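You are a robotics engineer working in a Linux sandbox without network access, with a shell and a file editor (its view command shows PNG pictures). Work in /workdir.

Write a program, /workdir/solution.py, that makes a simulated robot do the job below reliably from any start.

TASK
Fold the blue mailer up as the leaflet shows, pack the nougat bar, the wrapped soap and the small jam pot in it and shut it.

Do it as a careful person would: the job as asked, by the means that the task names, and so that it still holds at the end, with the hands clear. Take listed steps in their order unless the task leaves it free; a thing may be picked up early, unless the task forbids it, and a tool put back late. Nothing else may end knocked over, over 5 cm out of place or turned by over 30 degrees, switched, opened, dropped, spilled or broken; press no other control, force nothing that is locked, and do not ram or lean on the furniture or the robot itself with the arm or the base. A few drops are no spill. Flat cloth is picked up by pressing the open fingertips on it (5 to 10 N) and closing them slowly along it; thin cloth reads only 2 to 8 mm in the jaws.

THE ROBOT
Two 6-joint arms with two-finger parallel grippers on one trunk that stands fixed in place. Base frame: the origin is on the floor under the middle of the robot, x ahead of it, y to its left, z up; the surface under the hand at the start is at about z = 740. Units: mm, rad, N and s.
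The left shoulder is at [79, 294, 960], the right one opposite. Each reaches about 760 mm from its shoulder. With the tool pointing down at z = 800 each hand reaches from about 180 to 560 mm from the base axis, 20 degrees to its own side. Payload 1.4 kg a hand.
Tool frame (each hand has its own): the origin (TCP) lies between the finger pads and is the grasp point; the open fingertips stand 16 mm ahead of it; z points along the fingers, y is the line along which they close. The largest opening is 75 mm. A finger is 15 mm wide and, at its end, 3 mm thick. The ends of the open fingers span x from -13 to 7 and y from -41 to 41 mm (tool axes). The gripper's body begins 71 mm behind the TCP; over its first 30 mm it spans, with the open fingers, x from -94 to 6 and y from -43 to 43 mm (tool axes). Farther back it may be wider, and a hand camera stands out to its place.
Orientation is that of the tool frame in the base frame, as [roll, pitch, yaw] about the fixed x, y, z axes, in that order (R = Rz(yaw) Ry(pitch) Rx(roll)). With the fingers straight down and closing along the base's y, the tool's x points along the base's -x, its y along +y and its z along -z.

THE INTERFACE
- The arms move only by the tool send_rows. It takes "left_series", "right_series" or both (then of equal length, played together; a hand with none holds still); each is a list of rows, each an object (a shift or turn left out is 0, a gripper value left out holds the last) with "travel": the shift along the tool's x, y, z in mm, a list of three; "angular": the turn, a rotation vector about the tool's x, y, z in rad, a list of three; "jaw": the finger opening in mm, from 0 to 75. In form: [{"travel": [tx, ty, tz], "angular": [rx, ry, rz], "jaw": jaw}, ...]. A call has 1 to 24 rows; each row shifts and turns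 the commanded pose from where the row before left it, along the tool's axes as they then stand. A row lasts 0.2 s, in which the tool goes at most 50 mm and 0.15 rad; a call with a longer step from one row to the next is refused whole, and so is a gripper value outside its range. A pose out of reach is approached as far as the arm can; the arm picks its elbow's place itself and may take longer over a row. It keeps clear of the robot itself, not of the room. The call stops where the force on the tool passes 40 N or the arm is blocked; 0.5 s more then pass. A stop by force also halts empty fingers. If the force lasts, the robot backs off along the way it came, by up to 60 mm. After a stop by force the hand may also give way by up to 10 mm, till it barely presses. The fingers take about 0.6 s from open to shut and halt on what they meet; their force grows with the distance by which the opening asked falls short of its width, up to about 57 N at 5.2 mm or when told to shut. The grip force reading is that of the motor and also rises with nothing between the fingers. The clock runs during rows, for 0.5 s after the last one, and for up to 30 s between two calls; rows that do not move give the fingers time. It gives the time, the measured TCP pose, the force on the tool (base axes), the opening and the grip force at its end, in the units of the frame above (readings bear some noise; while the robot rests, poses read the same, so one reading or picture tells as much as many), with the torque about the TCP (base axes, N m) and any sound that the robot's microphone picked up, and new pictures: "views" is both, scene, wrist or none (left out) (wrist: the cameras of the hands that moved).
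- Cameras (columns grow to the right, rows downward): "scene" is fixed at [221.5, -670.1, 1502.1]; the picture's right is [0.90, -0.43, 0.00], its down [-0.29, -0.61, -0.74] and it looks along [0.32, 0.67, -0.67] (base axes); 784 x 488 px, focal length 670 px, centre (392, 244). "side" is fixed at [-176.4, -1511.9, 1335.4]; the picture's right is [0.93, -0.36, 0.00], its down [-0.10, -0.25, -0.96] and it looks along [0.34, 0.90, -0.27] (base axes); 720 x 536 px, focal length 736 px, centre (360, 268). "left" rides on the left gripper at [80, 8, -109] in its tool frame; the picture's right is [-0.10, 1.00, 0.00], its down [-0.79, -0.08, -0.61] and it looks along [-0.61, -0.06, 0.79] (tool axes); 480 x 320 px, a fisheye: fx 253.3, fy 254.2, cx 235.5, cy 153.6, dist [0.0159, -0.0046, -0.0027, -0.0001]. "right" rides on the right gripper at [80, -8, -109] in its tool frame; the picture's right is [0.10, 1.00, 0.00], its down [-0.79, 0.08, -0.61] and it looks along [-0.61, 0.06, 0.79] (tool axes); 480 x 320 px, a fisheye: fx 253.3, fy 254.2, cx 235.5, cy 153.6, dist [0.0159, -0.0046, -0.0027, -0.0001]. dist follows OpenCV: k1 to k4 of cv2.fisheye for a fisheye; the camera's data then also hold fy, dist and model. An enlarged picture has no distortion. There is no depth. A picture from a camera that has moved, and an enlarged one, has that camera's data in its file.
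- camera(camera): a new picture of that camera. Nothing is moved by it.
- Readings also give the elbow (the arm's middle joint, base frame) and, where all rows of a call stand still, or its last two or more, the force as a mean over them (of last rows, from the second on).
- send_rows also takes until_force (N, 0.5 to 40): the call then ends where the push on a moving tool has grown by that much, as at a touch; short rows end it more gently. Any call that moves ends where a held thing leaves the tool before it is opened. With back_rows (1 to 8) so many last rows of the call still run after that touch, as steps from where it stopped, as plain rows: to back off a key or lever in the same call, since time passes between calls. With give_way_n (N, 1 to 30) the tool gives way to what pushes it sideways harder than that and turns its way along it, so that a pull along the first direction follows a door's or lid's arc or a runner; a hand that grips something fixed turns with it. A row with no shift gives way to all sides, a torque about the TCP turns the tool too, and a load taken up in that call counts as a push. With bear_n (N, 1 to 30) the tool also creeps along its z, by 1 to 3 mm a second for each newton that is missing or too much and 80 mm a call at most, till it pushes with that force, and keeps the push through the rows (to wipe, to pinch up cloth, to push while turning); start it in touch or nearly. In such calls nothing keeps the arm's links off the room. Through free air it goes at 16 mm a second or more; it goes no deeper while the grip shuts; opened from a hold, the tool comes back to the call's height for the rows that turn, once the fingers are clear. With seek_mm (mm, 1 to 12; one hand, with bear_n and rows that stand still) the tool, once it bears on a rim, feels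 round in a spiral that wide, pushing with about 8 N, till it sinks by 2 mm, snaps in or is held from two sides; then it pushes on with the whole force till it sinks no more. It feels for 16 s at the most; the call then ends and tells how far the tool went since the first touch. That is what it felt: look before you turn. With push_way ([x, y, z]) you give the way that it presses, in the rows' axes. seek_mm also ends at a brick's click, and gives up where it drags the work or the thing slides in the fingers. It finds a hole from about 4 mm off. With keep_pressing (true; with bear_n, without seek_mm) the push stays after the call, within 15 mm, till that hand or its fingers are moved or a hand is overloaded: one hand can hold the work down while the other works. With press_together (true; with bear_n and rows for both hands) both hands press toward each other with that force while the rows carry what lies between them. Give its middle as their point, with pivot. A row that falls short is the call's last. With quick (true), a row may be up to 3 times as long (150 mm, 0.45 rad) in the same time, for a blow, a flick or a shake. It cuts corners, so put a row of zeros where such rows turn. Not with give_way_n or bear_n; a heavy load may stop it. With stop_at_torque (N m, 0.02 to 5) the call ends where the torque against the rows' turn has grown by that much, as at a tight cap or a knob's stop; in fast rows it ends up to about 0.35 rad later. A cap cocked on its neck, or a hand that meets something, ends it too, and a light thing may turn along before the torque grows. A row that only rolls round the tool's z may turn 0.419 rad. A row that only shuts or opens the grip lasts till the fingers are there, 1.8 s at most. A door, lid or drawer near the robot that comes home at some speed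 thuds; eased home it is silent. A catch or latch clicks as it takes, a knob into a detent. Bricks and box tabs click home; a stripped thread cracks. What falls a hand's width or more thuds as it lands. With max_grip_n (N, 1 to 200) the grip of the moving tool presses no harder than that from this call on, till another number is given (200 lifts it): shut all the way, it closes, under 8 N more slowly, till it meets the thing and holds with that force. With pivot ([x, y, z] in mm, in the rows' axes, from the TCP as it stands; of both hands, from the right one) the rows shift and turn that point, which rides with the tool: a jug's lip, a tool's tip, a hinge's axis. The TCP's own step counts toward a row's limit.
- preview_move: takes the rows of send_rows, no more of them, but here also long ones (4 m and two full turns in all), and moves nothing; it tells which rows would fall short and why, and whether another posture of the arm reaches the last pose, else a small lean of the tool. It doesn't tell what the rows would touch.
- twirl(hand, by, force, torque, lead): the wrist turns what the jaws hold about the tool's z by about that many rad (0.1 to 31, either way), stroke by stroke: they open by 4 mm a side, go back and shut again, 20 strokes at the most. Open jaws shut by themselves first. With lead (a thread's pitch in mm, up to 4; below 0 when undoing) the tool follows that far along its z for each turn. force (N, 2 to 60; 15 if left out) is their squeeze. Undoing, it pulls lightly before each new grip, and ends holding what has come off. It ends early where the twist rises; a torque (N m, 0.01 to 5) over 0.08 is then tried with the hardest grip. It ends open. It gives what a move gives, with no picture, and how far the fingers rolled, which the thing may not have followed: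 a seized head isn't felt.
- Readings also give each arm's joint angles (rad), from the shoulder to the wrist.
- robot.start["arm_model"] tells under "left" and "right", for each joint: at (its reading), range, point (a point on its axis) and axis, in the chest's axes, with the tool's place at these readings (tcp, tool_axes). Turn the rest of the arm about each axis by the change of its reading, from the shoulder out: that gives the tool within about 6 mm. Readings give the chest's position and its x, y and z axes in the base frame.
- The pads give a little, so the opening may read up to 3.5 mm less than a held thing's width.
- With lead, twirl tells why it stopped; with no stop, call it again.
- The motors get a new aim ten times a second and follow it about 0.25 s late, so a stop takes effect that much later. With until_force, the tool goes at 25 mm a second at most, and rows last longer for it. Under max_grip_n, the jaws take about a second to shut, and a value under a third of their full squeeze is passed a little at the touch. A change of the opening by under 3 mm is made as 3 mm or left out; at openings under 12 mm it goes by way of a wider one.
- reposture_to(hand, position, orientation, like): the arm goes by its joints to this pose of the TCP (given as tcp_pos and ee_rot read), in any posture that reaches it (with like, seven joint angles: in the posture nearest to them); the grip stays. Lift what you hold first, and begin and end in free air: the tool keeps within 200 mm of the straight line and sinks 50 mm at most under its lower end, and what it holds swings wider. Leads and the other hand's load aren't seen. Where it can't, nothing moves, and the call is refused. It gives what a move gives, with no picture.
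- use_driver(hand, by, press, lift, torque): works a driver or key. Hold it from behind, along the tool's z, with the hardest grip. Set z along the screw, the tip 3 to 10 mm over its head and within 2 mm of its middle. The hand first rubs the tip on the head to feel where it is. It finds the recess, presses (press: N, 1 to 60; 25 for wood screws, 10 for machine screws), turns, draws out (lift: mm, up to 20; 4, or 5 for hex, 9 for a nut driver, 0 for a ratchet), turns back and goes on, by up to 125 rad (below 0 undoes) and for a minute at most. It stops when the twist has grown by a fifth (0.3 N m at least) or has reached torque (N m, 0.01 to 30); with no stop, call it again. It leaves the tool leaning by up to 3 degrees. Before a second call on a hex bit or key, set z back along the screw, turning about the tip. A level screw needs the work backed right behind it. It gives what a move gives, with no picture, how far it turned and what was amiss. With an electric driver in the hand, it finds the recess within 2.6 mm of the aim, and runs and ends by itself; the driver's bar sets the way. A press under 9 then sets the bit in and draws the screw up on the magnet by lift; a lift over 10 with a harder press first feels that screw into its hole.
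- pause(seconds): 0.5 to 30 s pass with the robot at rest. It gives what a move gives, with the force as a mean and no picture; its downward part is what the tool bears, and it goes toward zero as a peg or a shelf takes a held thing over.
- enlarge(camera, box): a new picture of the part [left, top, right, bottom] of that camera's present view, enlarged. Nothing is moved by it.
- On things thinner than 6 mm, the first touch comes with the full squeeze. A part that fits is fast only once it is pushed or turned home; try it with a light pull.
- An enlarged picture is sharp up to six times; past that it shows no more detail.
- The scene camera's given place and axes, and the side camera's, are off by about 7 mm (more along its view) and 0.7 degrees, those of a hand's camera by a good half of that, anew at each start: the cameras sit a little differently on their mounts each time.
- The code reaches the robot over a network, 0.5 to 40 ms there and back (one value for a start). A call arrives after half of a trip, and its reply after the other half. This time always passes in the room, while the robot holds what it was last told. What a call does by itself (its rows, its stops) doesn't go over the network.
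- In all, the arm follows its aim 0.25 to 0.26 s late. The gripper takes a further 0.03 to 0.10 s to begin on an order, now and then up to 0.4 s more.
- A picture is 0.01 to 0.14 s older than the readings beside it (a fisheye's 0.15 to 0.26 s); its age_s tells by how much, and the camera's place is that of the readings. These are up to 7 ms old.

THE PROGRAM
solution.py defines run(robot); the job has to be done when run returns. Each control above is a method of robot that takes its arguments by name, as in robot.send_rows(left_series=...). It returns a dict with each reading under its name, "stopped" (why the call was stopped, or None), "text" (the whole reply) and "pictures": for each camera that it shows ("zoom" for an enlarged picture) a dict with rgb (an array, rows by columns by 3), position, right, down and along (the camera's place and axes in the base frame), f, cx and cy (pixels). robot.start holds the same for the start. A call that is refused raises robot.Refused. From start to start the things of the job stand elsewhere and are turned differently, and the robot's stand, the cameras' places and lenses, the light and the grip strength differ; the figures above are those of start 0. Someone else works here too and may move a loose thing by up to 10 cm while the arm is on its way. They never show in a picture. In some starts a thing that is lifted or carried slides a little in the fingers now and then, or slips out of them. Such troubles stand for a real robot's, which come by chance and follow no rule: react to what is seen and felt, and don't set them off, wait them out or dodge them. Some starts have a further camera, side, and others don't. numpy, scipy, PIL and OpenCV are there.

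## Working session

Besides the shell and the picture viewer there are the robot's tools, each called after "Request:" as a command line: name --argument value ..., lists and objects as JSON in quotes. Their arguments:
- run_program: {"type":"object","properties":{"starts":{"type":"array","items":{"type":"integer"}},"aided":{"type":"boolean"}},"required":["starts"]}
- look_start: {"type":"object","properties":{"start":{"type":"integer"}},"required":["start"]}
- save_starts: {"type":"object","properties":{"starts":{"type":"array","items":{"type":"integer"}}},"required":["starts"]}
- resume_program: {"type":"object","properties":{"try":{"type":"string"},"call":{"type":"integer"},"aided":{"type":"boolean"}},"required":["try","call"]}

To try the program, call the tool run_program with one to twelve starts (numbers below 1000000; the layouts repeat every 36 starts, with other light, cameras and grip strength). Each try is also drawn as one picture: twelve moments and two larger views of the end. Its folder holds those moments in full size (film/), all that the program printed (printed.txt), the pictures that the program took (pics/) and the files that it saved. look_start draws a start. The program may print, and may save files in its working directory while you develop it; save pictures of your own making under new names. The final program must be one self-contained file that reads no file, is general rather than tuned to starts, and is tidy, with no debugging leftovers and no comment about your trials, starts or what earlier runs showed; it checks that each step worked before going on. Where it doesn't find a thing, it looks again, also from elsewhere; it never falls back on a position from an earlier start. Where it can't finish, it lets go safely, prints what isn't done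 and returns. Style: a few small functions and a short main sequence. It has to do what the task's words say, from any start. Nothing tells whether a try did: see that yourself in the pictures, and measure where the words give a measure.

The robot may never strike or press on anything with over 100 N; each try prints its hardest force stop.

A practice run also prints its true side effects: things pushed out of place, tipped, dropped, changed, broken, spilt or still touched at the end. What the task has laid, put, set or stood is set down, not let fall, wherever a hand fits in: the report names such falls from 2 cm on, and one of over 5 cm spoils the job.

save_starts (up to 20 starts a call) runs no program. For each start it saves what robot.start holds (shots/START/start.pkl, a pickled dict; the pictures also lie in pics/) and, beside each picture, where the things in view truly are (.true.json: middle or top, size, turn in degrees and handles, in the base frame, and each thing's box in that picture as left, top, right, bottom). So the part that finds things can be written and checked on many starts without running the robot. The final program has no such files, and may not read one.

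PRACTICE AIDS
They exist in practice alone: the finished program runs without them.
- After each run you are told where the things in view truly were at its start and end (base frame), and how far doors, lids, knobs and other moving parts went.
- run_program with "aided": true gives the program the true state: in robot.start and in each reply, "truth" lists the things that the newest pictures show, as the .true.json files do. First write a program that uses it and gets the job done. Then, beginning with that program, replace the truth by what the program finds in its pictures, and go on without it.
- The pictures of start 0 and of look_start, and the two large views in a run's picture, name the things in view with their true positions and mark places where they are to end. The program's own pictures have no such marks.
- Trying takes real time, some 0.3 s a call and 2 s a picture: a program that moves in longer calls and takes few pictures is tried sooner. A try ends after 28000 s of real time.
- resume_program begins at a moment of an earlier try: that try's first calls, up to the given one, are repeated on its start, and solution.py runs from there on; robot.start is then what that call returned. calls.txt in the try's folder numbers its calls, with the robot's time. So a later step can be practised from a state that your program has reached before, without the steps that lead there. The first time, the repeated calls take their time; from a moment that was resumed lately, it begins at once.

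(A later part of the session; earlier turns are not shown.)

```bash
cd /workdir && cat src/a_geom.py src/b_vision.py
```

```text
"""Folds the blue mailer, packs the nougat bar, the soap and the jam pot in it and shuts it.

Lengths are in mm, angles in degrees (joints in rad) and poses are 4 x 4 matrices. The mailer's frame
has its origin in the middle of the base panel, U toward the lid, V to the left and Z up.
"""
import re
from collections import namedtuple
from contextlib import suppress

import cv2
import numpy as np
from numpy.linalg import norm
from scipy.spatial.transform import Rotation

LEFT, RIGHT = 'left', 'right'
SIDE = {LEFT: 1, RIGHT: -1}
OTHER = {LEFT: RIGHT, RIGHT: LEFT}
U, V, Z = np.eye(3)
TABLE = 740.
CARD = 2.5


class Stuck(Exception):
    """A step of the job could not be done."""


# ---------------------------------------------------------------- poses

def vec(*values):
    return np.array(values, float)


def sin(angle):
    return np.sin(np.radians(angle))


def cos(angle):
    return np.cos(np.radians(angle))


def heading(way):
    return np.degrees(np.arctan2(way[1], way[0]))


def rot(axis, angle):
    return cv2.Rodrigues(axis * np.radians(angle))[0]


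def rotvec(turn):
    return Rotation.from_matrix(turn[:3, :3]).as_rotvec()


def pose(turn=np.eye(3), place=(0, 0, 0)):
    result = np.eye(4)
    result[:3, :3], result[:3, 3] = turn, place
    return result


def shift(x=0, y=0, z=0):
    return pose(place=(x, y, z))


def inv(frame):
    return pose(frame[:3, :3].T, -frame[:3, :3].T @ frame[:3, 3])


def apply(frame, points):
    return np.asarray(points, float) @ frame[:3, :3].T + frame[:3, 3]


def about(point, axis, angle):
    turn = rot(axis, angle)
    return pose(turn, point - turn @ point)


def twist(frame):
    """A small pose as six numbers: the turn as mm of arc at 200 mm, and the shift."""
    return np.r_[200 * rotvec(frame), frame[:3, 3]]


def untwist(x):
    return pose(cv2.Rodrigues(x[:3] / 200)[0], x[3:6])


def blend(a, b, part):
    step = twist(inv(a) @ b)
    return a @ untwist(step * part)


def steps_between(a, b, step, turn):
    x = twist(inv(a) @ b)
    return max(1, int(np.ceil(max(norm(x[3:]) / step, np.degrees(norm(x[:3]) / 200) / turn))))


def on_table(x, y, yaw):
    return pose(rot(Z, yaw), (x, y, TABLE + CARD / 2))


def least_squares(residual, x, rounds):
    """Gauss-Newton; gives the solution and its information matrix."""
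    for _ in range(rounds):
        r = residual(x)
        jac = np.stack([(residual(x + .01 * d) - r) / .01 for d in np.eye(len(x))], 1)
        x = x - np.linalg.lstsq(jac, r, rcond=None)[0]
    return x, jac.T @ jac


# ---------------------------------------------------------------- the mailer's shape

def mailer_panels():
    """name: (parent, a point of the crease, the crease's axis, outline), all as in the flat blank."""
    panels = {
        'base': (None, None, None, [(-56.5, -93.3), (56.5, -93.3), (56.5, 93.3), (-56.5, 93.3)]),
        'front': ('base', -56.5 * U, V, [(-56.5, -91), (-56.5, 91), (-117.7, 91), (-117.7, 10), (-111, 8),
                                         (-107.5, 0), (-111, -8), (-117.7, -10), (-117.7, -91)]),
        'back': ('base', 56.5 * U, -V, [(56.5, -91), (117.7, -91), (117.7, 91), (56.5, 91)]),
        'lid': ('back', 117.7 * U, -V, [(117.7, -82), (227.5, -82), (227.5, 82), (117.7, 82)]),
        'tuck': ('lid', 227.5 * U, -V, [(227.5, -78), (262, -78), (270, -76), (277, -71), (281, -64), (282.5, -57),
                                        (282.5, 57), (281, 64), (277, 71), (270, 76), (262, 78), (227.5, 78)])}
    ear = [(60.3, 89.9), (115.3, 89.9), (113.5, 118), (100, 143.3), (64, 143.3), (60.3, 139.5)]
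    for hand, s in SIDE.items():
        for name, parent, crease, outline in (
                ('front ear', 'front', 89.9, [(-u, v) for u, v in ear]),
                ('back ear', 'back', 89.9, ear),
                ('outer', 'base', 93.3, [(-56.5, 93.3), (56.5, 93.3), (58, 98), (58, 154.3), (-58, 154.3), (-58, 98)]),
                ('top', hand + ' outer', 154.3, [(-54, 154.3), (54, 154.3), (54, 161.1), (-54, 161.1)]),
                ('inner', hand + ' top', 161.1, [(-54, 161.1), (54, 161.1), (51, 221.3), (-51, 221.3)]),
                ('wing', 'lid', 82, [(121, 82), (221, 82), (202.5, 135), (167, 135), (147, 122.5), (132, 108.5),
                                     (124, 96)])):
            panels[f'{hand} {name}'] = (parent, s * crease * V, s * U, [(u, s * v) for u, v in outline])
    return panels


PANELS = mailer_panels()


def panel_frames(folds):
    """Where each panel of the flat blank gets to when the creases are folded by these angles."""
    frames = {'base': np.eye(4)}
    for name, (parent, point, axis, _) in PANELS.items():
        if parent:
            frames[name] = frames[parent] @ about(point, axis, folds[name]) if name in folds else frames[parent]
    return frames


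def panel(name, **folds):
    return panel_frames(folds)[name]


def inside(outline, points):
    a = np.asarray(outline, float)
    b = np.roll(a, -1, 0)
    x, y = points[:, :1], points[:, 1:2]
    crossing = a[:, 0] + (b[:, 0] - a[:, 0]) * (y - a[:, 1]) / (b[:, 1] - a[:, 1] + 1e-12)
    return (((a[:, 1] > y) != (b[:, 1] > y)) & (x < crossing)).sum(1) % 2 == 1


def edge_points():
    """Points along all outlines: their panel, place, outward way and whether the card is cut there."""
    owner, places, ways = [], [], []
    for index, (*_, outline) in enumerate(PANELS.values()):
        corners = np.c_[outline, np.zeros(len(outline))]
        for a, b in zip(corners, np.roll(corners, -1, 0)):
            count = int(norm(b - a) // 5)
            out = np.cross(b - a, Z) / norm(b - a)
            out = -out if inside(outline, ((a + b) / 2 + .3 * out)[None])[0] else out
            owner += [index] * count
            places += [a + (b - a) * (k + .5) / count for k in range(count)]
            ways += [out] * count
    places, ways = np.array(places), np.array(ways)
    joined = np.any([inside(outline, places + .8 * ways) for *_, outline in PANELS.values()], 0)
    return np.array(owner), places, ways, ~joined


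EDGE_PANEL, EDGE_PLACE, EDGE_OUT, EDGE_CUT = edge_points()


# ---------------------------------------------------------------- seeing the mailer

def camera_pose(picture):
    return pose(np.stack([picture['right'], picture['down'], picture['along']], 1), picture['position'])


def project(picture, camera, points):
    x, y, z = np.moveaxis(apply(inv(camera), points), -1, 0)
    if picture.get('model') == 'fisheye':
        r = np.maximum(np.hypot(x, y), 1e-9)
        t = np.arctan2(r, z)
        scale = t * np.polyval([*picture['dist'][::-1], 1], t * t) / r
    else:
        scale = 1 / np.maximum(z, 1e-3)
    return np.stack([picture['cx'] + picture['f'] * x * scale,
                     picture['cy'] + picture.get('fy', picture['f']) * y * scale], -1)


def smooth(picture, sigma=.6):
    return cv2.GaussianBlur(picture['rgb'].astype('f4'), (0, 0), sigma)


def sample(image, pixels):
    pixels = np.asarray(pixels, 'f4') - .5
    return cv2.remap(image, pixels[..., 0], pixels[..., 1], cv2.INTER_LINEAR, borderMode=cv2.BORDER_REPLICATE)


def in_picture(image, pixels):
    return np.all((pixels > 2) & (pixels < vec(*image.shape[1::-1]) - 2), -1)


def blueness(colours):
    return (colours[..., 2] - colours[..., 0]) / (colours.sum(-1) + 30)


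def plan_view(picture, camera, corner, shape, cell, height):
    """The picture laid on a level grid (rows along y, columns along x), and where it covers the grid."""
    x, y = np.meshgrid(corner[0] + cell * np.arange(shape[1]), corner[1] + cell * np.arange(shape[0]))
    points = np.stack([x, y, np.full(shape, TABLE + height)], -1)
    pixels = project(picture, camera, points)
    rays = points - camera[:3, 3]
    seen = (rays @ camera[:3, 2] > .3 * norm(rays, axis=-1)) & in_picture(picture['rgb'], pixels)
    return sample(smooth(picture), pixels), seen


def find_blank(views, yaws):
    """The rough pose of the flat blank, by matching its silhouette with the blue in the pictures."""
    corner, cell = vec(-150, -850), 5
    evidence = np.zeros((300, 240), 'f4')
    for picture, camera in views:
        colours, seen = plan_view(picture, camera, corner, evidence.shape, cell, CARD)
        evidence += seen * ((blueness(colours) > .1) * 1. - (blueness(colours) < -.08))
    matches = []
    for yaw in yaws:
        shape = np.zeros((133, 133), 'u1')
        for *_, outline in PANELS.values():
            cv2.fillPoly(shape, [np.int32((outline @ rot(Z, yaw)[:2, :2].T / cell + 66) * 16)], 1, shift=4)
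        template = np.float32(2. * shape - cv2.dilate(shape, np.ones((9, 9), 'u1')))
        _, score, _, place = cv2.minMaxLoc(cv2.matchTemplate(evidence, template, cv2.TM_CCORR))
        matches.append((score / shape.sum(), *(corner + cell * (vec(*place) + 66)), yaw))
    score, *best = max(matches)
    return on_table(*best) if score > .15 else None


def follow_mailer(picture, camera, box, folds):
    """The level pose near box at which the mailer's silhouette covers the most blue and the least wood."""
    blue = blueness(smooth(picture)[2::4, 2::4])
    evidence, rim = (blue > .1) * 1. - (blue < -.08), on_panels(folds, EDGE_PANEL, EDGE_PLACE)

    def score(box):
        shape, pixels = np.zeros(evidence.shape, 'u1'), np.int32(project(picture, camera, apply(box, rim)) * 4)
        for index in range(len(PANELS)):
            cv2.fillPoly(shape, [pixels[EDGE_PANEL == index]], 1, shift=4)
        return evidence[shape > 0].sum()

    for step in 40, 40, 30, 20, 20, 15, 10, 10, 7, 5, 3:
        box = max((box @ pose(rot(Z, turn * step / 3), (u * step, v * step, 0))
                   for u in (0, -1, 1) for v in (0, -1, 1) for turn in (0, -1, 1)), key=score)
    return box


def first_hit(frames, eye, points):
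    """For the ray from the eye to each point, the part of that way at which it first meets a panel."""
    nearest = np.full(len(points), np.inf)
    for name, frame in frames.items():
        start = apply(inv(frame), eye)
        way = apply(inv(frame), points) - start
        part = -start[2] / (way[:, 2] + 1e-9)
        hit = (part > 0) & inside(PANELS[name][3], start + way * part[:, None])
        nearest = np.where(hit, np.minimum(nearest, part), nearest)
    return nearest


def on_panels(folds, owner, points):
    frames = np.array(list(panel_frames(folds).values()))[owner]
    return np.einsum('nij,nj->ni', frames[:, :3, :3], points) + frames[:, :3, 3]


def visible_edges(picture, view, folds):
    """The edge points at which a blue face is seen to end on its brown cut or on the background."""
    frames, eye = panel_frames(folds), view[:3, 3]
    ray = np.array([apply(inv(frame), eye) for frame in frames.values()])[EDGE_PANEL] - EDGE_PLACE
    distance = norm(ray, axis=1)
    points = EDGE_PLACE + np.sign(ray[:, 2:]) * Z * CARD / 2
    places = on_panels(folds, EDGE_PANEL, points)
    cut_pixels = CARD * (ray * EDGE_OUT).sum(1) / distance ** 2 * picture['f']
    alone = np.isinf(first_hit(frames, eye, on_panels(folds, EDGE_PANEL, points + 5 * EDGE_OUT)))
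    return points, ((abs(ray[:, 2]) > .15 * distance) & (first_hit(frames, eye, places) > 1 - 1 / distance)
                    & (alone | EDGE_CUT & (cut_pixels > 1.3)) & ((places - eye) @ view[:3, 2] > .4 * distance)
                    & in_picture(picture['rgb'], project(picture, view, places)))


def find_edges(image, pixels, outward, reach):
    """Along each outward line, the nearest clear change from blue to a warm colour."""
    offsets = np.arange(-reach - 2.5, reach + 2.51, .5)
    lines = pixels[:, None] + outward[:, None] * offsets[:, None]
    colours = sample(image, lines)
    blue, valid = blueness(colours), in_picture(image, lines)
    beyond = np.minimum(blue[:, 7:-3], blue[:, 10:])
    clear = (blue[:, :-10] > .07) & (beyond < np.minimum(.02, blue[:, :-10] - .12)) & valid[:, :-10] & valid[:, 10:]
    score = clear * np.minimum(blue[:, 3:-7] - blue[:, 7:-3], 1) * (1 - .6 * abs(offsets[5:-5]) / reach)
    best = score.argmax(1)
    level = np.take_along_axis(colours[..., 2] - colours[..., 0], best[:, None] + np.arange(11), 1)
    level = np.minimum.accumulate(level, 1)
    share = (level - level[:, -1:]) / (level[:, :1] - level[:, -1:] + 1e-6)
    return pixels + outward * (offsets[best] + .5 * (share.sum(1) - .5))[:, None], score.max(1) > .03


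def fit_mailer(picture, view, folds, spread, loose, reaches=(18, 12, 8, 5, 3, 3)):
    """Refines the camera's pose in the mailer's frame and the loose folds, by the edges in one picture.

    spread says how far the mailer's pose may be off (as a twist), loose the same for each fold.
    Gives the number of edge points that agree, the view, the folds and the view's information matrix.
    """
    image, names, x = smooth(picture), list(loose), np.zeros(6 + len(loose))

    def state(x):
        return view @ untwist(x), {**folds, **{n: folds.get(n, 0) + d for n, d in zip(names, x[6:])}}

    def pixels(x, owner, points):
        camera, angles = state(x)
        return project(picture, camera, on_panels(angles, owner, points))

    for reach in reaches:
        points, seen = visible_edges(picture, *state(x))
        owner, points, out = EDGE_PANEL[seen], points[seen], EDGE_OUT[seen]
        if len(points) < 25:
            return 0, view, folds, None
        here = pixels(x, owner, points)
        normal = (pixels(x, owner, points + np.cross(out, Z)) - here)[:, ::-1] * (1, -1)
        normal *= np.sign(((pixels(x, owner, points + out) - here) * normal).sum(1))[:, None]
        normal /= norm(normal, axis=1)[:, None] + 1e-9
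        targets, found = find_edges(image, here, normal, reach)

        def error(x):
            return ((pixels(x, owner, points) - targets) * normal).sum(1)[found]

        def prior(x):
            return np.r_[twist(view @ inv(state(x)[0])) / spread, x[6:] / vec(*loose.values())]

        for _ in range(3):
            weight = 1 / np.hypot(1, error(x) / max(.6, reach / 5)) ** 1.5
            x, information = least_squares(lambda x: np.r_[weight * error(x), 2 * prior(x)], x, 1)
    return (abs(error(x)) < 1).sum(), *state(x), information[:6, :6]


def find_tips(picture, camera, opening):
    """How far the fingertips, seen against the blue card, lie from their nominal places (tool axes)."""
    blue, found = blueness(smooth(picture, 1)), []
    tips = np.array([(5, s * (opening / 2 + 1.5), 13.6) for s in (-1, 1)])
    for column, row in project(picture, camera, tips).astype(int):
        left, top = max(0, column - 55), max(0, row - 55)
        window = blue[top:row + 75, left:column + 55]
        dull = window < .55 * np.median(window[:12])
        if not dull.any():
            return None
        brown = cv2.dilate(np.uint8(window < np.median(window[dull]) - .13), np.ones((5, 5), 'u1'))
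        grey = np.uint8(dull & (brown == 0))
        labels = cv2.connectedComponents(cv2.morphologyEx(grey, cv2.MORPH_OPEN, np.ones((3, 3), 'u1')))[1]
        if not labels[-1].any():
            return None
        rows, columns = np.nonzero(labels == np.bincount(labels[-1])[1:].argmax() + 1)
        found.append((left + columns[rows < rows.min() + 5].mean() + .5, top + rows.min()))

    def error(x):
        return (project(picture, camera, tips + x) - found).ravel()

    offset = least_squares(error, np.zeros(3), 3)[0]
    return offset if abs(error(offset)).max() < 3 and norm(offset) < 14 else None
```

```bash
cd /workdir && cat src/c_robot.py src/g_main.py
```

```text
# ---------------------------------------------------------------- the arms

TIP = vec(-1.5, 0, 16)
SAG = np.radians([0, .06, 0, .46, .3, 0])
GIVE = SAG + 1 / vec(200, 280, 240, 20, 14, 10)
FLAW_SPREAD = np.r_[200 * np.radians([.5, .7, .7, 3, 2, 4]), [1] * 3, [6] * 3, [1.4] * 3, [10] * 3]
SIX = [0, 1, 3, 4, 5, 6]
STRAIGHT_ELBOW = .42


class Blocked(Stuck):
    """A move was stopped by force."""


def read_pose(reply, hand):
    return pose(Rotation.from_euler('xyz', reply[hand + '_ee_rot']).as_matrix(), reply[hand + '_tcp_pos'])


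def read_joints(reply, hand):
    return np.array(reply[hand + '_joint angles'])[SIX]


def facing(way, camera_side):
    """The tool's axes with the fingers along way and the camera toward camera_side."""
    z = way / norm(way)
    y = np.cross(z, camera_side) / norm(np.cross(z, camera_side))
    return np.stack([np.cross(y, z), y, z], 1)


def leaning(azimuth, lean=0, tilt=0, roll=0):
    """The tool's axes, pointing down and by lean toward azimuth, with the camera behind."""
    return rot(Z, azimuth) @ rot(V, -lean) @ rot(U, tilt) @ rot(Z, roll) @ facing(-Z, -U)


def tool_at(axes, place, point=TIP):
    """The tool's pose that brings its point to the place."""
    return pose(axes, np.asarray(place, float) - axes @ point)


def fingertip(side, opening):
    return TIP + side * opening / 2 * V


class Arm:
    """An arm's kinematics, the flaws of its readings (joints, camera, shoulder) and its present aim."""

    def __init__(self, start, hand):
        model, chest = start['arm_model'][hand], np.array(start['chest position'])
        self.rest, self.limits = np.array(model['at'])[SIX], np.array(model['range'])[SIX]
        self.limits[2, 0] = STRAIGHT_ELBOW
        self.points, self.axes = np.array(model['point'])[SIX] + chest, np.array(model['axis'])[SIX]
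        self.axes /= norm(self.axes, axis=1)[:, None]
        self.tool = pose(Rotation.from_matrix(np.array(model['tool_axes']).T).as_matrix(), model['tcp'] + chest)
        self.hand, self.flaws, self.tip_offset = hand, np.zeros(18), np.zeros(3)
        self.mount = inv(read_pose(start, hand)) @ camera_pose(start['pictures'][hand])
        self.goal, self.sent, self.push = read_pose(start, hand), read_pose(start, hand), np.zeros(3)

    def forward(self, joints):
        """The tool's pose, and a point and the way of each joint's axis."""
        frame, points, axes = np.eye(4), [], []
        for point, axis, angle in zip(self.points, self.axes, np.degrees(joints - self.rest)):
            points.append(apply(frame, point))
            axes.append(frame[:3, :3] @ axis)
            frame = frame @ about(point, axis, angle)
        return frame @ self.tool, np.array(points), np.array(axes)

    def inverse(self, target, joints):
        for _ in range(30):
            tool, points, axes = self.forward(joints)
            error = np.r_[target[:3, 3] - tool[:3, 3], 200 * rotvec(target @ inv(tool))]
            if norm(error) < .05:
                break
            jac = np.vstack([np.cross(axes, tool[:3, 3] - points).T, 200 * axes.T])
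            change = np.linalg.solve(jac.T @ jac + 25 * np.eye(6), jac.T @ error)
            joints = np.clip(joints + change * min(1, .5 / (abs(change).max() + 1e-9)), *self.limits.T)
        return joints, norm(error)

    def sagged(self, joints):
        """The joints' angles with the wrist's bending under the hand's weight."""
        tool, points, axes = self.forward(joints)
        moment = .7 * apply(tool, (-44, 0, -100)) + .35 * points[5] + .45 * points[4] - 1.5 * points
        return joints + SAG * (np.cross(moment, -9.81e-3 * Z) * axes).sum(1)

    def true_camera(self, sagged, carried, flaws):
        wrist = self.forward(sagged + flaws[:6] / 200)[0]
        shoulder = shift(*self.points[0]) @ untwist(flaws[12:]) @ shift(*-self.points[0])
        return shoulder @ wrist @ carried @ untwist(flaws[6:12])

    def true_tool(self, joints, read=None):
        carried = self.mount if read is None else inv(self.forward(joints)[0]) @ read @ self.mount
        return self.true_camera(self.sagged(joints), carried, self.flaws) @ inv(self.mount) @ shift(*self.tip_offset)

    def command(self, goal, push, joints):
        """The pose to ask for so that the tool truly is at the goal and pushes there with that force."""
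        asked = goal
        for _ in range(3):
            joints, miss = self.inverse(asked, joints)
            tool, points, axes = self.forward(joints)
            asked = goal @ inv(self.true_tool(joints)) @ tool
        torques = np.cross(axes, apply(tool, TIP) - points) @ push / 1000
        return self.forward(joints + GIVE * torques)[0] @ inv(tool) @ asked, joints, miss

    def bearing(self, place):
        return heading(place[:2] - self.points[0, :2])

    def ease(self, goals):
        """How far these poses keep from the joints' ends and from the trunk; below 0 they are out of reach."""
        joints, worst = vec(-np.radians(self.bearing(goals[0][:3, 3])), 1, 1.2, .5, 1.57, 0), 1
        for goal in goals:
            _, joints, miss = self.command(goal, np.zeros(3), joints)
            room = min(apply(goal, (0, 0, -240))[0] - 125, (goal @ self.mount)[0, 3] - 170)
            worst = min(worst, room / 150, abs(joints[:, None] - self.limits).min() - miss / 50)
        return worst


class Bot:
    """The robot, with what it knows of the mailer: its pose (box) and the angles of its creases (folds)."""

    def __init__(self, robot):
        self.robot, self.reply = robot, robot.start
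        self.arms = {hand: Arm(robot.start, hand) for hand in SIDE}
        self.box, self.folds, self.clicks = np.eye(4), {}, 0

    def opening(self, hand):
        return self.reply[hand + '_grip_width']

    def measured(self, hand):
        return self.arms[hand].true_tool(read_joints(self.reply, hand), read_pose(self.reply, hand))

    def aim(self, hand):
        """The hand's present aim in the mailer's frame."""
        return inv(self.box) @ self.arms[hand].goal

    def move(self, hand, *goals, **how):
        """Like go, with the poses in the mailer's frame."""
        self.go(hand, *[self.box @ goal for goal in goals], **how)

    def go(self, hand, *goals, jaw=None, push=(0, 0, 0), step=40, turn=7, **options):
        """Moves through true poses; jaw is one opening or one for each pose, push a force in the mailer's axes."""
        arm, way = self.arms[hand], []
        goals, push = goals or [arm.goal], self.box[:3, :3] @ push
        jaws = np.broadcast_to(np.array(jaw, float), len(goals))
        for k, goal in enumerate(goals):
            count = max(steps_between(arm.goal, goal, step, turn), 1 + (not way and norm(push - arm.push) > 1))
            for part in np.arange(1, count + 1) / count:
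                way.append((blend(arm.goal, goal, part), jaws[k] * part + jaws[max(k - 1, 0)] * (1 - part)))
            arm.goal = goal
        ticks, joints = [], read_joints(self.reply, hand)
        for k, (goal, opening) in enumerate(way):
            force = arm.push + (push - arm.push) * min(1, (k + 1) / min(len(way), 3))
            asked, joints, _ = arm.command(goal, force, joints)
            ticks.append((asked, opening))
        arm.push = push
        self.send(hand, ticks, options)

    def send(self, hand, ticks, options, again=2):
        """Sends commanded poses with their openings, and goes on after a stop that was not by force."""
        arm, other, played, rows = self.arms[hand], self.arms[OTHER[hand]], [], []
        while ticks and len(rows) < 24:
            target, opening = ticks[0]
            count = steps_between(arm.sent, target, 49, 8.3)
            played.append((blend(arm.sent, target, 1 / count), opening))
            step, arm.sent = inv(arm.sent) @ played[-1][0], played[-1][0]
            rows.append({'travel': step[:3, 3].tolist(), 'angular': rotvec(step).tolist()})
            if not np.isnan(opening):
                rows[-1]['jaw'] = float(np.clip(opening, 0, 75))
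            ticks = ticks[count == 1:]
        resting = read_pose(self.reply, other.hand)
        self.reply = self.robot.send_rows(**{hand + '_series': rows}, **options)
        text, stopped = self.reply['text'], self.reply['stopped']
        self.clicks += sum(line.count('click') for line in text.splitlines() if line.startswith('heard'))
        if stopped or 'out of reach' in text:
            arm.sent = read_pose(self.reply, hand)
            ticks = played[int(re.findall(r'row (\d+)', stopped or '')[0]) - 1 if 'row' in str(stopped) else -1:] + ticks
            again -= 1
        if stopped:
            held, other.sent = other.sent, resting
            if 'left the tool' not in stopped:
                for each in arm, other:
                    each.goal, each.push = self.measured(each.hand), np.zeros(3)
                raise Blocked(f'the {hand} hand met something')
            self.send(other.hand, [(held, np.nan)], {}, 0)
        if ticks and again >= 0:
            self.send(hand, ticks, options, again)

    def park(self, hand, **how):
        self.go(hand, tool_at(leaning(20 * SIDE[hand], 10), (290, SIDE[hand] * 400, 950)), **how)

    def photograph(self, hand):
        """A picture from the hand's camera, with that camera's true pose."""
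        self.reply = self.robot.pause(seconds=.5)
        arm, joints = self.arms[hand], read_joints(self.reply, hand)
        picture = self.robot.camera(camera=hand)['pictures'][hand]
        carried = inv(arm.forward(joints)[0]) @ camera_pose(picture)
        return picture, arm.true_camera(arm.sagged(joints), carried, arm.flaws)

    def look(self, hand, loose={}, slack=5):
        """Brings the mailer's pose and the loose folds up to date from the hand's camera."""
        picture, camera = self.photograph(hand)
        box, spread = on_table(*self.box[:2, 3], heading(self.box[:, 0])), vec(2, 2, 2 * slack, slack, slack, 1.5)
        starts = [(box, self.folds)] + [(box, {**self.folds, name: self.folds.get(name, 0) + s * loose[name]})
                                        for name in loose for s in (-1, 1) if loose[name] >= 8]
        starts.append((follow_mailer(picture, camera, box, self.folds), self.folds))
        count, view, folds, _ = max((fit_mailer(picture, inv(box) @ camera, folds, spread, loose)
                                     for box, folds in starts), key=lambda fit: fit[0])
        if count >= 35:
            self.box, self.folds = camera @ inv(view), folds
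        return count >= 35


# ---------------------------------------------------------------- calibration

def measure_blank(bot, hand, sights):
    """Fits the flat blank in the hand's picture and adds that sight to the list."""
    picture, camera = bot.photograph(hand)
    arm, joints = bot.arms[hand], read_joints(bot.reply, hand)
    found = find_blank([(picture, camera)], heading(bot.box[:, 0]) + np.arange(-24, 25, 2))
    count, view, _, information = max((fit_mailer(picture, inv(box) @ camera, {}, np.full(6, 100), {})
                                       for box in (bot.box, found) if box is not None), key=lambda fit: fit[0])
    if count >= 60:
        doubt = .4 * np.linalg.inv(information) + np.diag([.6] * 3 + [.7] * 3) ** 2
        carried = inv(arm.forward(joints)[0]) @ camera_pose(picture)
        sights.append((hand, arm.sagged(joints), carried, view, np.linalg.cholesky(np.linalg.inv(doubt)).T))


def solve_flaws(bot, sights):
    """Finds the blank's pose and both arms' flaws from all sights; gives the worst sight's misfit."""
    def unpack(x):
        return on_table(x[0], x[1], x[2] / 3), {LEFT: x[3:21], RIGHT: x[21:]}

    def residual(x):
        box, flaws = unpack(x)
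        misfits = [weight @ twist(inv(box @ view) @ bot.arms[hand].true_camera(sagged, carried, flaws[hand]))
                   for hand, sagged, carried, view, weight in sights]
        return np.concatenate([x[3:] / np.tile(FLAW_SPREAD, 2)] + misfits)

    x = np.r_[bot.box[:2, 3], 3 * heading(bot.box[:, 0]), bot.arms[LEFT].flaws, bot.arms[RIGHT].flaws]
    x = least_squares(residual, x, 2)[0]
    bot.box, flaws = unpack(x)
    for hand in SIDE:
        bot.arms[hand].flaws = flaws[hand]
    return norm(residual(x)[36:].reshape(-1, 6), axis=1).max(initial=0)


def first_in_reach(arm, goals):
    return next((goal for goal in goals if arm.ease([goal]) > .08), None)


def measure_tips(bot, hand):
    """Brings the fingertips so near the blank that they show against it, and finds their true places."""
    arm, offsets = bot.arms[hand], []
    ray = TIP - arm.mount[:3, 3]
    for u, v, height in (0, 30, 50), (14, 18, 42), (-14, 6, 46):
        behind = apply(bot.box, (u, v * SIDE[hand], 0))
        turns = [leaning(arm.bearing(behind), lean) for lean in range(0, 45, 5)]
        goal = first_in_reach(arm, [tool_at(axes, behind + axes @ ray * height / (axes[2] @ ray)) for axes in turns])
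        if goal is not None:
            bot.go(hand, goal, jaw=75)
            bot.reply = bot.robot.pause(seconds=.5)
            picture = bot.robot.enlarge(camera=hand, box=[145, 90, 335, 170])['pictures']['zoom']
            offsets.append(find_tips(picture, inv(read_pose(bot.reply, hand)) @ camera_pose(picture), bot.opening(hand)))
    offsets = [offset for offset in offsets if offset is not None]
    if offsets:
        arm.tip_offset = np.median(offsets, 0)
    return bool(offsets)


def survey_blank(bot, hand, sights):
    """Looks at the blank in several postures; tells whether the sights agree."""
    arm = bot.arms[hand]
    middle = apply(bot.box, (20, np.clip(150 * SIDE[hand] - bot.box[1, 3], -60, 60), 0))
    for lean, tilt, roll, height in ((10, 0, 0, 170), (10, 20, 70, 120), (35, 0, 60, 130), (40, -15, -10, 90),
                                     (30, 10, -70, 130), (0, -20, -70, 110), (0, 0, 0, 80)):
        turns = [leaning(arm.bearing(middle), lean + extra, tilt, roll) for extra in sorted(range(-30, 50, 5), key=abs)]
        goal = first_in_reach(arm, [pose(axes, middle + height * (Z - axes[:, 2] * (1, 1, 0))) for axes in turns])
        if goal is not None:
            bot.go(hand, goal, jaw=75)
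            measure_blank(bot, hand, sights)
            if solve_flaws(bot, sights) > 9:
                return False
    return sum(sight[0] == hand for sight in sights) >= 5 and measure_tips(bot, hand)


def calibrate(bot):
    """Learns where the hands truly are, with the flat blank as the target; starts anew if that was moved."""
    views = [(picture, camera_pose(picture)) for picture in bot.robot.start['pictures'].values()]
    for _ in range(3):
        found, sights = find_blank(views, range(-90, 91, 3)), []
        if found is not None:
            bot.box = found
            for hand in SIDE:
                measure_blank(bot, hand, sights)
            solve_flaws(bot, sights)
            bot.park(LEFT)
            if survey_blank(bot, RIGHT, sights):
                bot.park(RIGHT)
                if survey_blank(bot, LEFT, sights):
                    bot.park(LEFT)
                    return
        for hand in SIDE:
            bot.arms[hand].flaws = np.zeros(18)
            bot.go(hand, tool_at(leaning(-20 * SIDE[hand]), (320, SIDE[hand] * 170, 950)))
        views = [bot.photograph(hand) for hand in SIDE]
    raise Stuck('the flat mailer was not found')


# ---------------------------------------------------------------- the job

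def let_go(bot):
    """Opens both hands where they are, draws them out along the fingers and parks them."""
    for hand, arm in bot.arms.items():
        with suppress(Blocked):
            bot.go(hand, arm.goal, up(1) @ arm.goal, up(2) @ arm.goal, up(40) @ arm.goal @ up(-40),
                   jaw=min(75, bot.opening(hand) + 28), max_grip_n=200)
    for hand, arm in bot.arms.items():
        with suppress(Blocked):
            bot.go(hand, shift(0, 30 * SIDE[hand], max(0, TABLE + 170 - arm.goal[2, 3])) @ arm.goal)
            bot.park(hand)


def run(robot):
    bot = Bot(robot)
    steps = [(calibrate, 'finding the mailer'), (fold_tray, 'folding it'), (pack_goods, 'packing the goods'),
             (shut_mailer, 'shutting the lid')]
    try:
        while steps:
            steps[0][0](bot)
            steps.pop(0)
        print('The mailer is folded, packed and shut.')
    except (Stuck, robot.Refused) as trouble:
        print(f'Stopped: {trouble}. Not done:', ', '.join(name for _, name in steps))
    let_go(bot)
```

```bash
cd /workdir && cat src/e_pack.py src/f_close.py; cat dev/hooks.py dev/mk.sh dev/lg.sh dev/ed.py
```

```text
# ---------------------------------------------------------------- the goods

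Good = namedtuple('Good', 'name length width height tint depth grip_height grip_force slot')
GOODS = (Good('nougat bar', 85, 30, 17, vec(-.10, -.30), 17, 7, 5.5, 2),
         Good('soap', 58, 40, 20, vec(-.31, -.04), 20, 11.5, 14, 47),
         Good('jam pot', 45, 45, 30, vec(-.06, .22), 6, 15, 14, -45.5))
WOOD = vec(.25, .44)
HANDY_SPOT = vec(405, 25, TABLE)


def footprint(good):
    if good.length == good.width:
        return np.array([rot(Z, angle) @ U for angle in range(0, 360, 15)]) * good.width / 2
    return np.array([(x * good.length / 2, y * good.width / 2, 0) for x, y in ((1, 1), (-1, 1), (-1, -1), (1, -1))])


def match_good(sight, good, middle, reach, cell, yaws):
    """The score and pose of the best match near middle: the good's tint within its outline, bare wood around."""
    picture, camera = sight
    half, count = int(70 / cell), int(reach / cell)
    colours, seen = plan_view(picture, camera, middle[:2] - cell * (half + count), (2 * (half + count) + 1,) * 2, cell,
                              good.height)
    tint = -np.diff(np.log(colours + 6))
    wood = seen & (norm(tint - WOOD, axis=-1) < .2)
    if wood.mean() < .1:
        return 0, None
    tint -= np.median(tint[wood], 0)
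    share = tint @ good.tint / (good.tint @ good.tint)
    alike = np.float32(seen * np.clip(share, 0, 1) * (norm(tint - share[..., None] * good.tint, axis=-1) < .14))
    bare = np.float32(seen & (norm(tint, axis=-1) < .1))
    eye, matches = camera[:3, 3] - (*middle[:2], TABLE + good.height), []
    for yaw in yaws if good.length > good.width else yaws[:1]:
        top = footprint(good) @ rot(Z, yaw).T
        outline = np.r_[top, top + (eye - top) * good.depth / (eye[2] + good.depth)][:, :2]
        shape = np.zeros((2 * half + 1,) * 2, 'f4')
        cv2.fillConvexPoly(shape, cv2.convexHull(np.int32((outline / cell + half) * 16)), 1, shift=4)
        ring = cv2.dilate(shape, np.ones((int(8 / cell) * 2 + 1,) * 2, 'u1')) - shape
        scores = (cv2.matchTemplate(alike, shape / shape.sum() - ring / ring.sum(), cv2.TM_CCORR)
                  * (.4 + .6 * cv2.matchTemplate(bare, ring / ring.sum(), cv2.TM_CCORR)))
        _, score, _, place = cv2.minMaxLoc(scores)
        matches.append((score, *(middle[:2] + cell * (vec(*place) - count)), yaw))
    score, x, y, yaw = max(matches)
    return score, pose(rot(Z, yaw), (x, y, TABLE))


def find_good(sight, good, middles):
    """The score and pose of the good within some 60 mm of any of these places."""
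    score, place = max((match_good(sight, good, middle, 60, 3, np.arange(0, 180, 10)) for middle in middles),
                       key=lambda match: match[0])
    if score > 0:
        score, place = match_good(sight, good, place[:3, 3], 14, 1, heading(place[:, 0]) + np.arange(-12, 12.1, 1.5))
    return score, place


def around(middle, along, across):
    return [middle + (x, y, 0) for x in along for y in across]


def survey_goods(bot, goods, turn):
    """Looks over the table from several places; gives the pose of each good that was found."""
    best = {good.name: (.35, None) for good in goods}
    for x, y, azimuth, lean in (270, 200, -20, 0), (400, 200, -60, 5), (490, 90, -10, 15), (380, 20, -80, 10):
        bot.go(LEFT, tool_at(leaning(azimuth + turn, lean), (x, y, TABLE + 200)), jaw=75, max_grip_n=200)
        sight = bot.photograph(LEFT)
        for good in goods:
            match = find_good(sight, good, around(vec(200, -130, TABLE), range(0, 601, 100), range(0, 501, 100)))
            best[good.name] = max(best[good.name], match, key=lambda match: match[0])
        if min(score for score, _ in best.values()) > .55:
            break
    return {name: place for name, (_, place) in best.items() if place is not None}


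def hand_is_clear(bot, goal, others):
    """Whether the open hand keeps off the tray and the other goods at that pose."""
    hull = apply(inv(bot.box) @ goal, [(x, y, z) for x, z in ((-100, -55), (10, -55), (55, -90), (100, -110))
                                       for y in (-45, 45)])
    tips = apply(goal, [(x, y, 10) for x in (-18, 12) for y in (-36, 36)])
    return (not np.all(abs(hull[:, :2]) < (70, 140), 1).any()
            and not any(np.all(abs(apply(inv(place), tips)[:, :2]) < (good.length / 2, good.width / 2), 1).any()
                        for good, place in others))


def hover_over(goal):
    return up(45) @ goal @ up(-30)


def plan_grasp(bot, good, place, others):
    """A grasp from which the good can be set into its slot: the poses for taking and for leaving it."""
    arm, middle = bot.arms[LEFT], place[:3, 3]
    bearing = arm.bearing(middle)
    turns = (0, -30, 30, -60, 60, -90) if good.length == good.width else [(heading(place[:, 0]) - bearing + 90) % 180 - 90]
    for lean in 32, 27, 37, 22:
        u = 1.6 * (lean - 32)
        ahead = np.clip(5 - u, -(good.length - good.width) / 2, (good.length - good.width) / 2)
        for turn in turns:
            take = pose(rot(Z, bearing + turn), middle) @ tool_at(leaning(0, lean), (-ahead, 0, good.grip_height))
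            if arm.ease([hover_over(take), take]) > .1 and hand_is_clear(bot, take, others):
                return take, tool_at(leaning(0, lean), (u, good.slot, good.grip_height + CARD / 2 + .5))


def plan_drag(bot, good, place):
    """Poses for the shut fingers on the good's top, here and at a spot where it is easy to take."""
    arm, middle = bot.arms[LEFT], place[:3, 3]
    room = vec(good.length / 2 - 13, good.width / 2 - 9, 0)
    nearer = place[:3, :3] @ np.clip(apply(inv(place), arm.points[0]), -room, room)
    plans = []
    for part, turn, lean in ((0, 0, 25), (0, 0, 38), (0, 0, 46), (0, 0, 10), (0, -45, 10), (.5, 0, 46), (1, 0, 46),
                             (1, 0, 50), (1, 0, 54)):
        top = nearer * part + good.height * Z
        plans.append([tool_at(leaning(arm.bearing(spot) + turn, tilt), spot + top, (5, 0, 16))
                      for spot, tilt in ((middle, lean), (HANDY_SPOT, min(lean, 38)))])
    return max(plans, key=lambda plan: min(.12, arm.ease([hover_over(plan[0]), *plan])))


def see_again(bot, good, place):
    """The good's pose from a close look, or None if it is gone."""
    score, place = find_good(bot.photograph(LEFT), good, around(place[:3, 3], (0, -70, 70), (0, -70, 70)))
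    return place if score > .42 else None


def stayed(before, after):
    return abs(after[:2, 3] - before[:2, 3]).max() < 12 and abs(after[:, 0] @ before[:, 1]) < sin(10)


def drag(bot, start, end):
    """Slides a good over the table with the fingertips on its top."""
    bot.go(LEFT, up(15) @ start @ up(-8), up(6) @ start, jaw=0)
    bot.go(LEFT, start, step=2, push=-3.5 * Z)
    bot.go(LEFT, end, step=12, turn=3, push=-3.5 * Z)
    bot.go(LEFT, up(60) @ end, step=20)


def pack(bot, good, take, leave):
    """Takes the good, carries it low to the tray and sets it down in its slot; tells whether it got there."""
    def holding():
        return bot.opening(LEFT) > 12

    beside = shift(-30, 175 - good.slot) @ leave
    bot.go(LEFT, up(25) @ take @ up(-10), take, jaw=min(75, good.width + 22), step=15)
    bot.go(LEFT, *[up(k / 10) @ take for k in range(7)], jaw=0, max_grip_n=good.grip_force)
    for goal, step in (up(28) @ take @ up(-10), 10), (bot.box @ up(36) @ beside, 25), (bot.box @ up(80) @ beside, 25):
        bot.go(LEFT, goal, step=step, turn=6)
        if not holding():
            return False
    bot.look(LEFT, {'lid': 2})
    bot.move(LEFT, shift(-8, 0, 80) @ leave, step=20)
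    held = holding()
    bot.move(LEFT, up(8) @ leave, step=12)
    bot.move(LEFT, leave, leave, step=3)
    bot.move(LEFT, leave, leave, leave, up(10) @ leave, jaw=bot.opening(LEFT) + 7, step=5)
    bot.move(LEFT, up(60) @ leave, shift(-20, 0, 100) @ leave, up(120) @ beside, step=25)
    return held


def pack_goods(bot):
    """Packs the goods, those first that can be taken as they lie."""
    left, places = list(GOODS), {}
    for attempt in range(16):
        if any(good.name not in places for good in left):
            places.update(survey_goods(bot, [good for good in left if good.name not in places], attempt % 3 * 12))
        known = sorted(((good, places[good.name]) for good in left if good.name in places),
                       key=lambda pair: norm(pair[1][:3, 3] - bot.arms[LEFT].points[0]))
        if not known:
            continue

        def grasp_of(good, place):
            return plan_grasp(bot, good, place, [pair for pair in known if pair[0] is not good])

        good, place = next((pair for pair in known if grasp_of(*pair)), known[0])
        grasp = grasp_of(good, place)
        bot.go(LEFT, hover_over((grasp or plan_drag(bot, good, place))[0]), jaw=75, max_grip_n=200)
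        del places[good.name]
        now = see_again(bot, good, place)
        if now is not None and not stayed(place, now):
            places[good.name] = now
        elif now is not None and grasp:
            if pack(bot, good, *(grasp_of(good, now) or grasp)):
                left = [other for other in left if other is not good]
        elif now is not None:
            drag(bot, *plan_drag(bot, good, now))
        if not left:
            return
    raise Stuck('not packed: ' + ', '.join(good.name for good in left))


# ---------------------------------------------------------------- the lid

def wing_path(side):
    """One finger backs the lid while the other sweeps the wing round; gives poses and openings."""
    pitch, height = (15, 35) if side > 0 else (35, 45)
    lid, axes = panel('lid', back=90), rot(Z, -side * pitch) @ facing(-side * V, -U)
    way = ((-22, 150, 30), (-14, 114, 30), (20, 114, 44), (37, 104, 56), (40, 87, 58), (33, 68, 50), (21, 55, 36),
           (10, 49, 20), (4, 48, 9))
    return ([lid @ tool_at(axes, (117.7 + height, side * v, off), fingertip(np.sign(axes[2, 1]), width))
             for off, v, width in way], [width for *_, width in way])


def leave_wing(bot, hand):
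    path, widths = wing_path(SIDE[hand])
    bot.move(hand, *path[-2:3:-1], shift(0, SIDE[hand] * 45) @ path[4], shift(0, SIDE[hand] * 70, 70) @ path[4],
             jaw=widths[-2:3:-1] + [widths[4]] * 2)
    bot.folds[hand + ' wing'] = 97


def squeeze_wing(bot, hand):
    """Overbends the wing so that it stays turned in; ends with wing and lid between the fingers."""
    path, widths = wing_path(SIDE[hand])
    for _ in range(3):
        bot.move(hand, shift(-20, SIDE[hand] * 40, 50) @ path[0], jaw=widths[0], max_grip_n=200)
        bot.look(hand, {'lid': 2})
        bot.move(hand, path[0])
        bot.move(hand, *path[1:], jaw=widths[1:], step=15)
        if 4.3 < shut(bot, hand) < 9:
            bot.folds[hand + ' wing'] = 172
            return
        bot.move(hand, path[-1], path[-2], shift(0, SIDE[hand] * 110) @ path[-2], jaw=24, step=15)
    raise Stuck(f'the {hand} wing was not folded')


def on_tuck(lid, tuck, along, slant, width=None):
    """The near fingertip on the tuck flap and, unless the width is given, the far one on the lid."""
    frames = panel_frames({'back': 90, 'lid': lid, 'tuck': tuck})
    touch = apply(inv(frames['lid']) @ frames['tuck'], (227.5 + along, -20, -CARD / 2))
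    width = width or (touch[2] + CARD / 2) / cos(slant)
    return frames['lid'] @ tool_at(rot(V, slant) @ facing(-U, -V), touch, fingertip(1, width)), width


def on_lid(lid, along, slant, width):
    return panel('lid', back=90, lid=lid) @ tool_at(rot(V, slant) @ facing(-U, -V), (117.7 + along, -20, -CARD / 2),
                                                    fingertip(-1, width))


def fold_tuck(bot):
    """While the left hand holds the lid, the right pushes the tuck flap over and keeps it between its fingers."""
    start = on_tuck(0, -20, 40, -15, 46)[0]
    bot.move(RIGHT, shift(0, -110) @ start, start, jaw=46)
    for way, towards, force in ((((0, 43, -15), (20, 43, -15), (40, 43, -15)), 25, 7),
                                (((55, 43, -12), (70, 42, -10)), 60, 7), (((85, 39, -7), (100, 35, -3)), 90, 7)):
        bot.move(RIGHT, *[on_tuck(0, *stage, 46)[0] for stage in way], step=10,
                 push=-force * vec(cos(towards), 0, sin(towards)))
    held, width = on_tuck(0, 118, 33, 0)
    bot.move(RIGHT, on_tuck(0, 110, 34, 0, 38)[0], held, jaw=(38, width), push=-5 * Z)


def lower_lid(bot):
    """Brings the lid down with the tuck flap bent in, lets the flap go inside the front wall and presses home."""
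    for way, push in ((((12, 10, 34), (25, 24, 36), (40, 39, 36)), -5 * Z), (((52, 40, 36), (59, 40, 36), (65, 40, 36)), (1, 0, -5))):
        poses, widths = zip(*[on_tuck(lid, 120, along, slant) for lid, slant, along in way])
        bot.move(RIGHT, *poses, jaw=widths, step=10, push=push, max_grip_n=10)
    way = (68, 55, 52), (74, 66, 62), (82, 75, 70), (90, 85, 70)
    bot.move(RIGHT, *[on_lid(lid, 65, slant, width) for lid, slant, width in way], jaw=[w for *_, w in way], step=6,
             push=-7 * Z, max_grip_n=200)
    bot.move(RIGHT, up(90) @ on_lid(90, 65, 85, 70), step=15)
    bot.folds.update({'lid': 90, 'tuck': 90})


def shut_mailer(bot):
    """Steps 6 and 7 of the leaflet."""
    bot.park(LEFT)
    bot.move(RIGHT, shift(-20, -20) @ astride(-1, 130), jaw=26)
    bot.look(RIGHT, {'lid': 2})
    hold_side(bot, RIGHT)
    carry(bot, RIGHT, on_table(bot.box[0, 3], -80, 0))
    squeeze_wing(bot, LEFT)
    release_side(bot, RIGHT, (-10, -90, 100))
    bot.go(LEFT, push=-8 * Z)
    squeeze_wing(bot, RIGHT)
    leave_wing(bot, RIGHT)
    fold_tuck(bot)
    leave_wing(bot, LEFT)
    lower_lid(bot)



# ======================= dev hooks
import pickle,sys,traceback
np.set_printoptions(precision=1,suppress=True,linewidth=200)
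LOG=open('log.txt','w'); DEV={'n':0,'k':0,'truth':{}}
def log(*a): print(*a,file=LOG,flush=True)
def _short(n): return ''.join(w[0] for w in n.split()[2:])
def truth(r):
    for t in r.get('truth',[]): DEV['truth'][t['name']]=t
    T=r.get('truth',[])
    return ' '.join(f"{_short(t['name'])}={t['now']:.{DEV.get('digits',0)}f}" for t in T if 'now' in t and abs(t['now'])>3.5 and (not 87.5<t['now']<92 or t['name'].endswith(DEV.get('always',('back wall','front wall')))))+' '+' '.join(f"[{t['centre'][0]:.0f},{t['centre'][1]:.0f},{t['centre'][2]-741:.0f}] y{(t['yaw']+270)%360-180:.0f} t{t['tilt']}" for t in T if t['name']=='blue mailer')
class Counter:
    def __init__(s,r): s.r=r; s.start=r.start; s.Refused=r.Refused
    def __getattr__(s,k):
        def f(**kw):
            DEV['n']+=1; r=getattr(s.r,k)(**kw); DEV['last']=r
            if k=='send_rows':
                x=[l for l in r['text'].split('\n') if any(w in l for w in('heard','stopped','out of reach'))]
                if x: log('   TEXT',DEV['n'],' | '.join(x)[:150])
            return r
        return f
def _caller():
    f=sys._getframe(2)
    while f.f_code.co_name in('move','go','park','shut','<listcomp>'): f=f.f_back
    return f.f_code.co_name
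_go=Bot.go
def go(s,h,*g,**k):
    try: _go(s,h,*g,**k)
    finally:
        Bi=inv(s.box); G=s.arms[h].goal; r=s.reply; I=lambda v:','.join(f'{x:.0f}' for x in v)
        log(DEV['n'],h[0],f"{r['clock']:.0f}",_caller(),'to',I(apply(Bi@G,TIP)),'e',I(Bi[:3,:3]@(apply(s.measured(h),TIP)-apply(G,TIP))),'F',I(Bi[:3,:3]@r[h+'_contact_force']),'w',r[h+'_grip_width'],'|',truth(r))
Bot.go=go
_photo=Bot.photograph
def photograph(s,h): DEV['pic']=_photo(s,h); return DEV['pic']
Bot.photograph=photograph
def overlay(pic,view,folds,k=2):
    im=cv2.resize(pic['rgb'][...,::-1],None,fx=k,fy=k,interpolation=cv2.INTER_CUBIC); im=np.uint8(255*(im/255)**.75)
    P,seen=visible_edges(pic,view,folds)
    for u,v in project(pic,view,on_panels(folds,EDGE_PANEL[seen],P[seen]))*k: cv2.circle(im,(int(u),int(v)),1,(0,255,0),-1)
    return im
_fit=fit_mailer
def fit_mailer(*a,**k):
    r=_fit(*a,**k); DEV.setdefault('fits',[]).append(r[0]); return r
_look=Bot.look
def look(s,h,loose={},*a,**k):
    box,folds=s.box,dict(s.folds); DEV['fits']=[]; ok=_look(s,h,loose,*a,**k); pic,cam=DEV['pic']; DEV['k']+=1; T=DEV['last'].get('truth',[])
    cv2.imwrite(f"s{DEV['k']:03d}.png",overlay(pic,inv(s.box)@cam,s.folds)); pickle.dump((pic,cam,box,folds,loose,a,k,T),open(f"look{DEV['k']:03d}.pkl",'wb'))
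    tr={t['name'][12:].replace(' wall','').replace('lid wing','wing').replace(' flap',''):t['now'] for t in T if 'now' in t}
    log('  LOOK',DEV['k'],h[0],_caller(),f"n={max(DEV['fits'])}/{visible_edges(pic,inv(s.box)@cam,s.folds)[1].sum()}",'d',twist(inv(box)@s.box).round(0),f'box {s.box[0,3]:.0f},{s.box[1,3]:.0f},{heading(s.box[:,0]):.1f}',' '.join(f"{_short('a b '+n)}={s.folds.get(n,0):.1f}({tr.get(n,'?')})" for n in loose),'|',truth(DEV['last']).split('[')[-1] if T else '')
    return ok
Bot.look=look
_solve=solve_flaws
def solve_flaws(b,sights): r=_solve(b,sights); log('  cal',len(sights),round(r,1)); return r
def save(b,name,**extra):
    pickle.dump(({h:a.__dict__ for h,a in b.arms.items()},{k:v for k,v in b.__dict__.items() if k not in('robot','reply','arms')},DEV['n'],extra),open(name+'.pkl','wb')); log('SAVED',name,'at call',DEV['n'])
def load(robot,path):
    A,rest,DEV['n'],extra=pickle.load(open('/workdir/runs/'+path+'.pkl','rb')); b=Bot.__new__(Bot); b.__dict__.update(rest); b.robot=Counter(robot); b.reply=robot.start; b.arms={}; b.extra=extra
    for h,d in A.items(): b.arms[h]=Arm.__new__(Arm); b.arms[h].__dict__.update(d)
    return b
def snap(b,cam='side',half=170,at=(0,0,60)):
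    cams=DEV.setdefault('cams',{})
    if cam not in cams:
        try: cams[cam]=b.robot.camera(camera=cam)['pictures'][cam]
        except Exception: DEV['n']-=1; return snap(b,'scene',half,at)
    c=cams[cam]; P=apply(b.box,at); u,v=project(c,camera_pose(c),P); k=half*c['f']/norm(P-c['position']); H,W=c['rgb'].shape[:2]
    r=b.robot.enlarge(camera=cam,box=[max(0,int(u-k*W/H)),max(0,int(v-k)),min(W,int(u+k*W/H)),min(H,int(v+k))])
    DEV['k']+=1; cv2.imwrite(f"s{DEV['k']:03d}.png",r['pictures']['zoom']['rgb'][...,::-1]); log('   SNAP',DEV['k'],truth(r))
def _stage(name):
    f=globals()[name]
    def g(b,*a,**k):
        save(b,'_'.join([name]+[x for x in a if isinstance(x,str)]).replace(' ','_')+(a[0].name[:4] if a and isinstance(a[0],Good) else ''),args=[tuple(x) if isinstance(x,Good) else x for x in a])
        try: return f(b,*a,**k)
        except Exception as e:
            if not getattr(e,'seen',0): e.seen=1; log('FAIL',repr(e) if isinstance(e,Stuck) else traceback.format_exc())
            raise
    globals()[name]=g
for _n in('take_front_wall','crease_walls','lay_down','fold_ears','stroke_back_wall','right_back_wall','raise_side','press_tabs','pack_goods','pack','shut_mailer','fold_tuck','lower_lid'):
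    if _n in globals(): _stage(_n)
def _things(): return ' '.join(f"{t['name'].split()[-1]}[{t['centre'][0]:.0f},{t['centre'][1]:.0f},{t['centre'][2]-740:.0f}]y{t.get('yaw',0):.0f}t{t.get('tilt',0)}" for t in DEV['last'].get('truth',[]) if t['name'] in('nougat bar','wrapped soap','small jam pot'))
_fg=find_good
def find_good(sight,good,middles):
    r=_fg(sight,good,middles); log('  GOOD',good.name,f'{r[0]:.2f}',None if r[1] is None else (r[1][:2,3].round(0),round(heading(r[1][:,0]))),'|',_things()); return r
_let_go=let_go
def let_go(b):
    log('END',_things()); snap(b,'scene',190); snap(b); _let_go(b)
_run=run
def whole(robot):
    try: _run(Counter(robot))
    except Exception: log('CRASH',traceback.format_exc())
cd /workdir; cat src/[a-g]_*.py dev/hooks.py - > solution.py
# usage: lg.sh [grep-regex] [ids|-] [ncols] [run]
cd /workdir; d=$(ls -dt runs/${4:-*}* | head -1); echo $d; tr -s ' ' < $d/log.txt | sed -E 's/\[ /[/g; s/\. / /g; s/-0([, ])/0\1/g' | grep -E "${1:-.}" | cut -c1-200; [ "${2:--}" != 0 ] && python3 dev/sheet.py $d ${2:--} ${3:-4}
def sub(f,a,b,n=1):
    import glob
    f=glob.glob(f'/workdir/src/{f}_*.py')[0] if len(f)==1 else f
    s=open(f).read(); assert s.count(a)>=1,(f,a); open(f,'w').write(s.replace(a,b) if n==0 else s.replace(a,b,n))
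```

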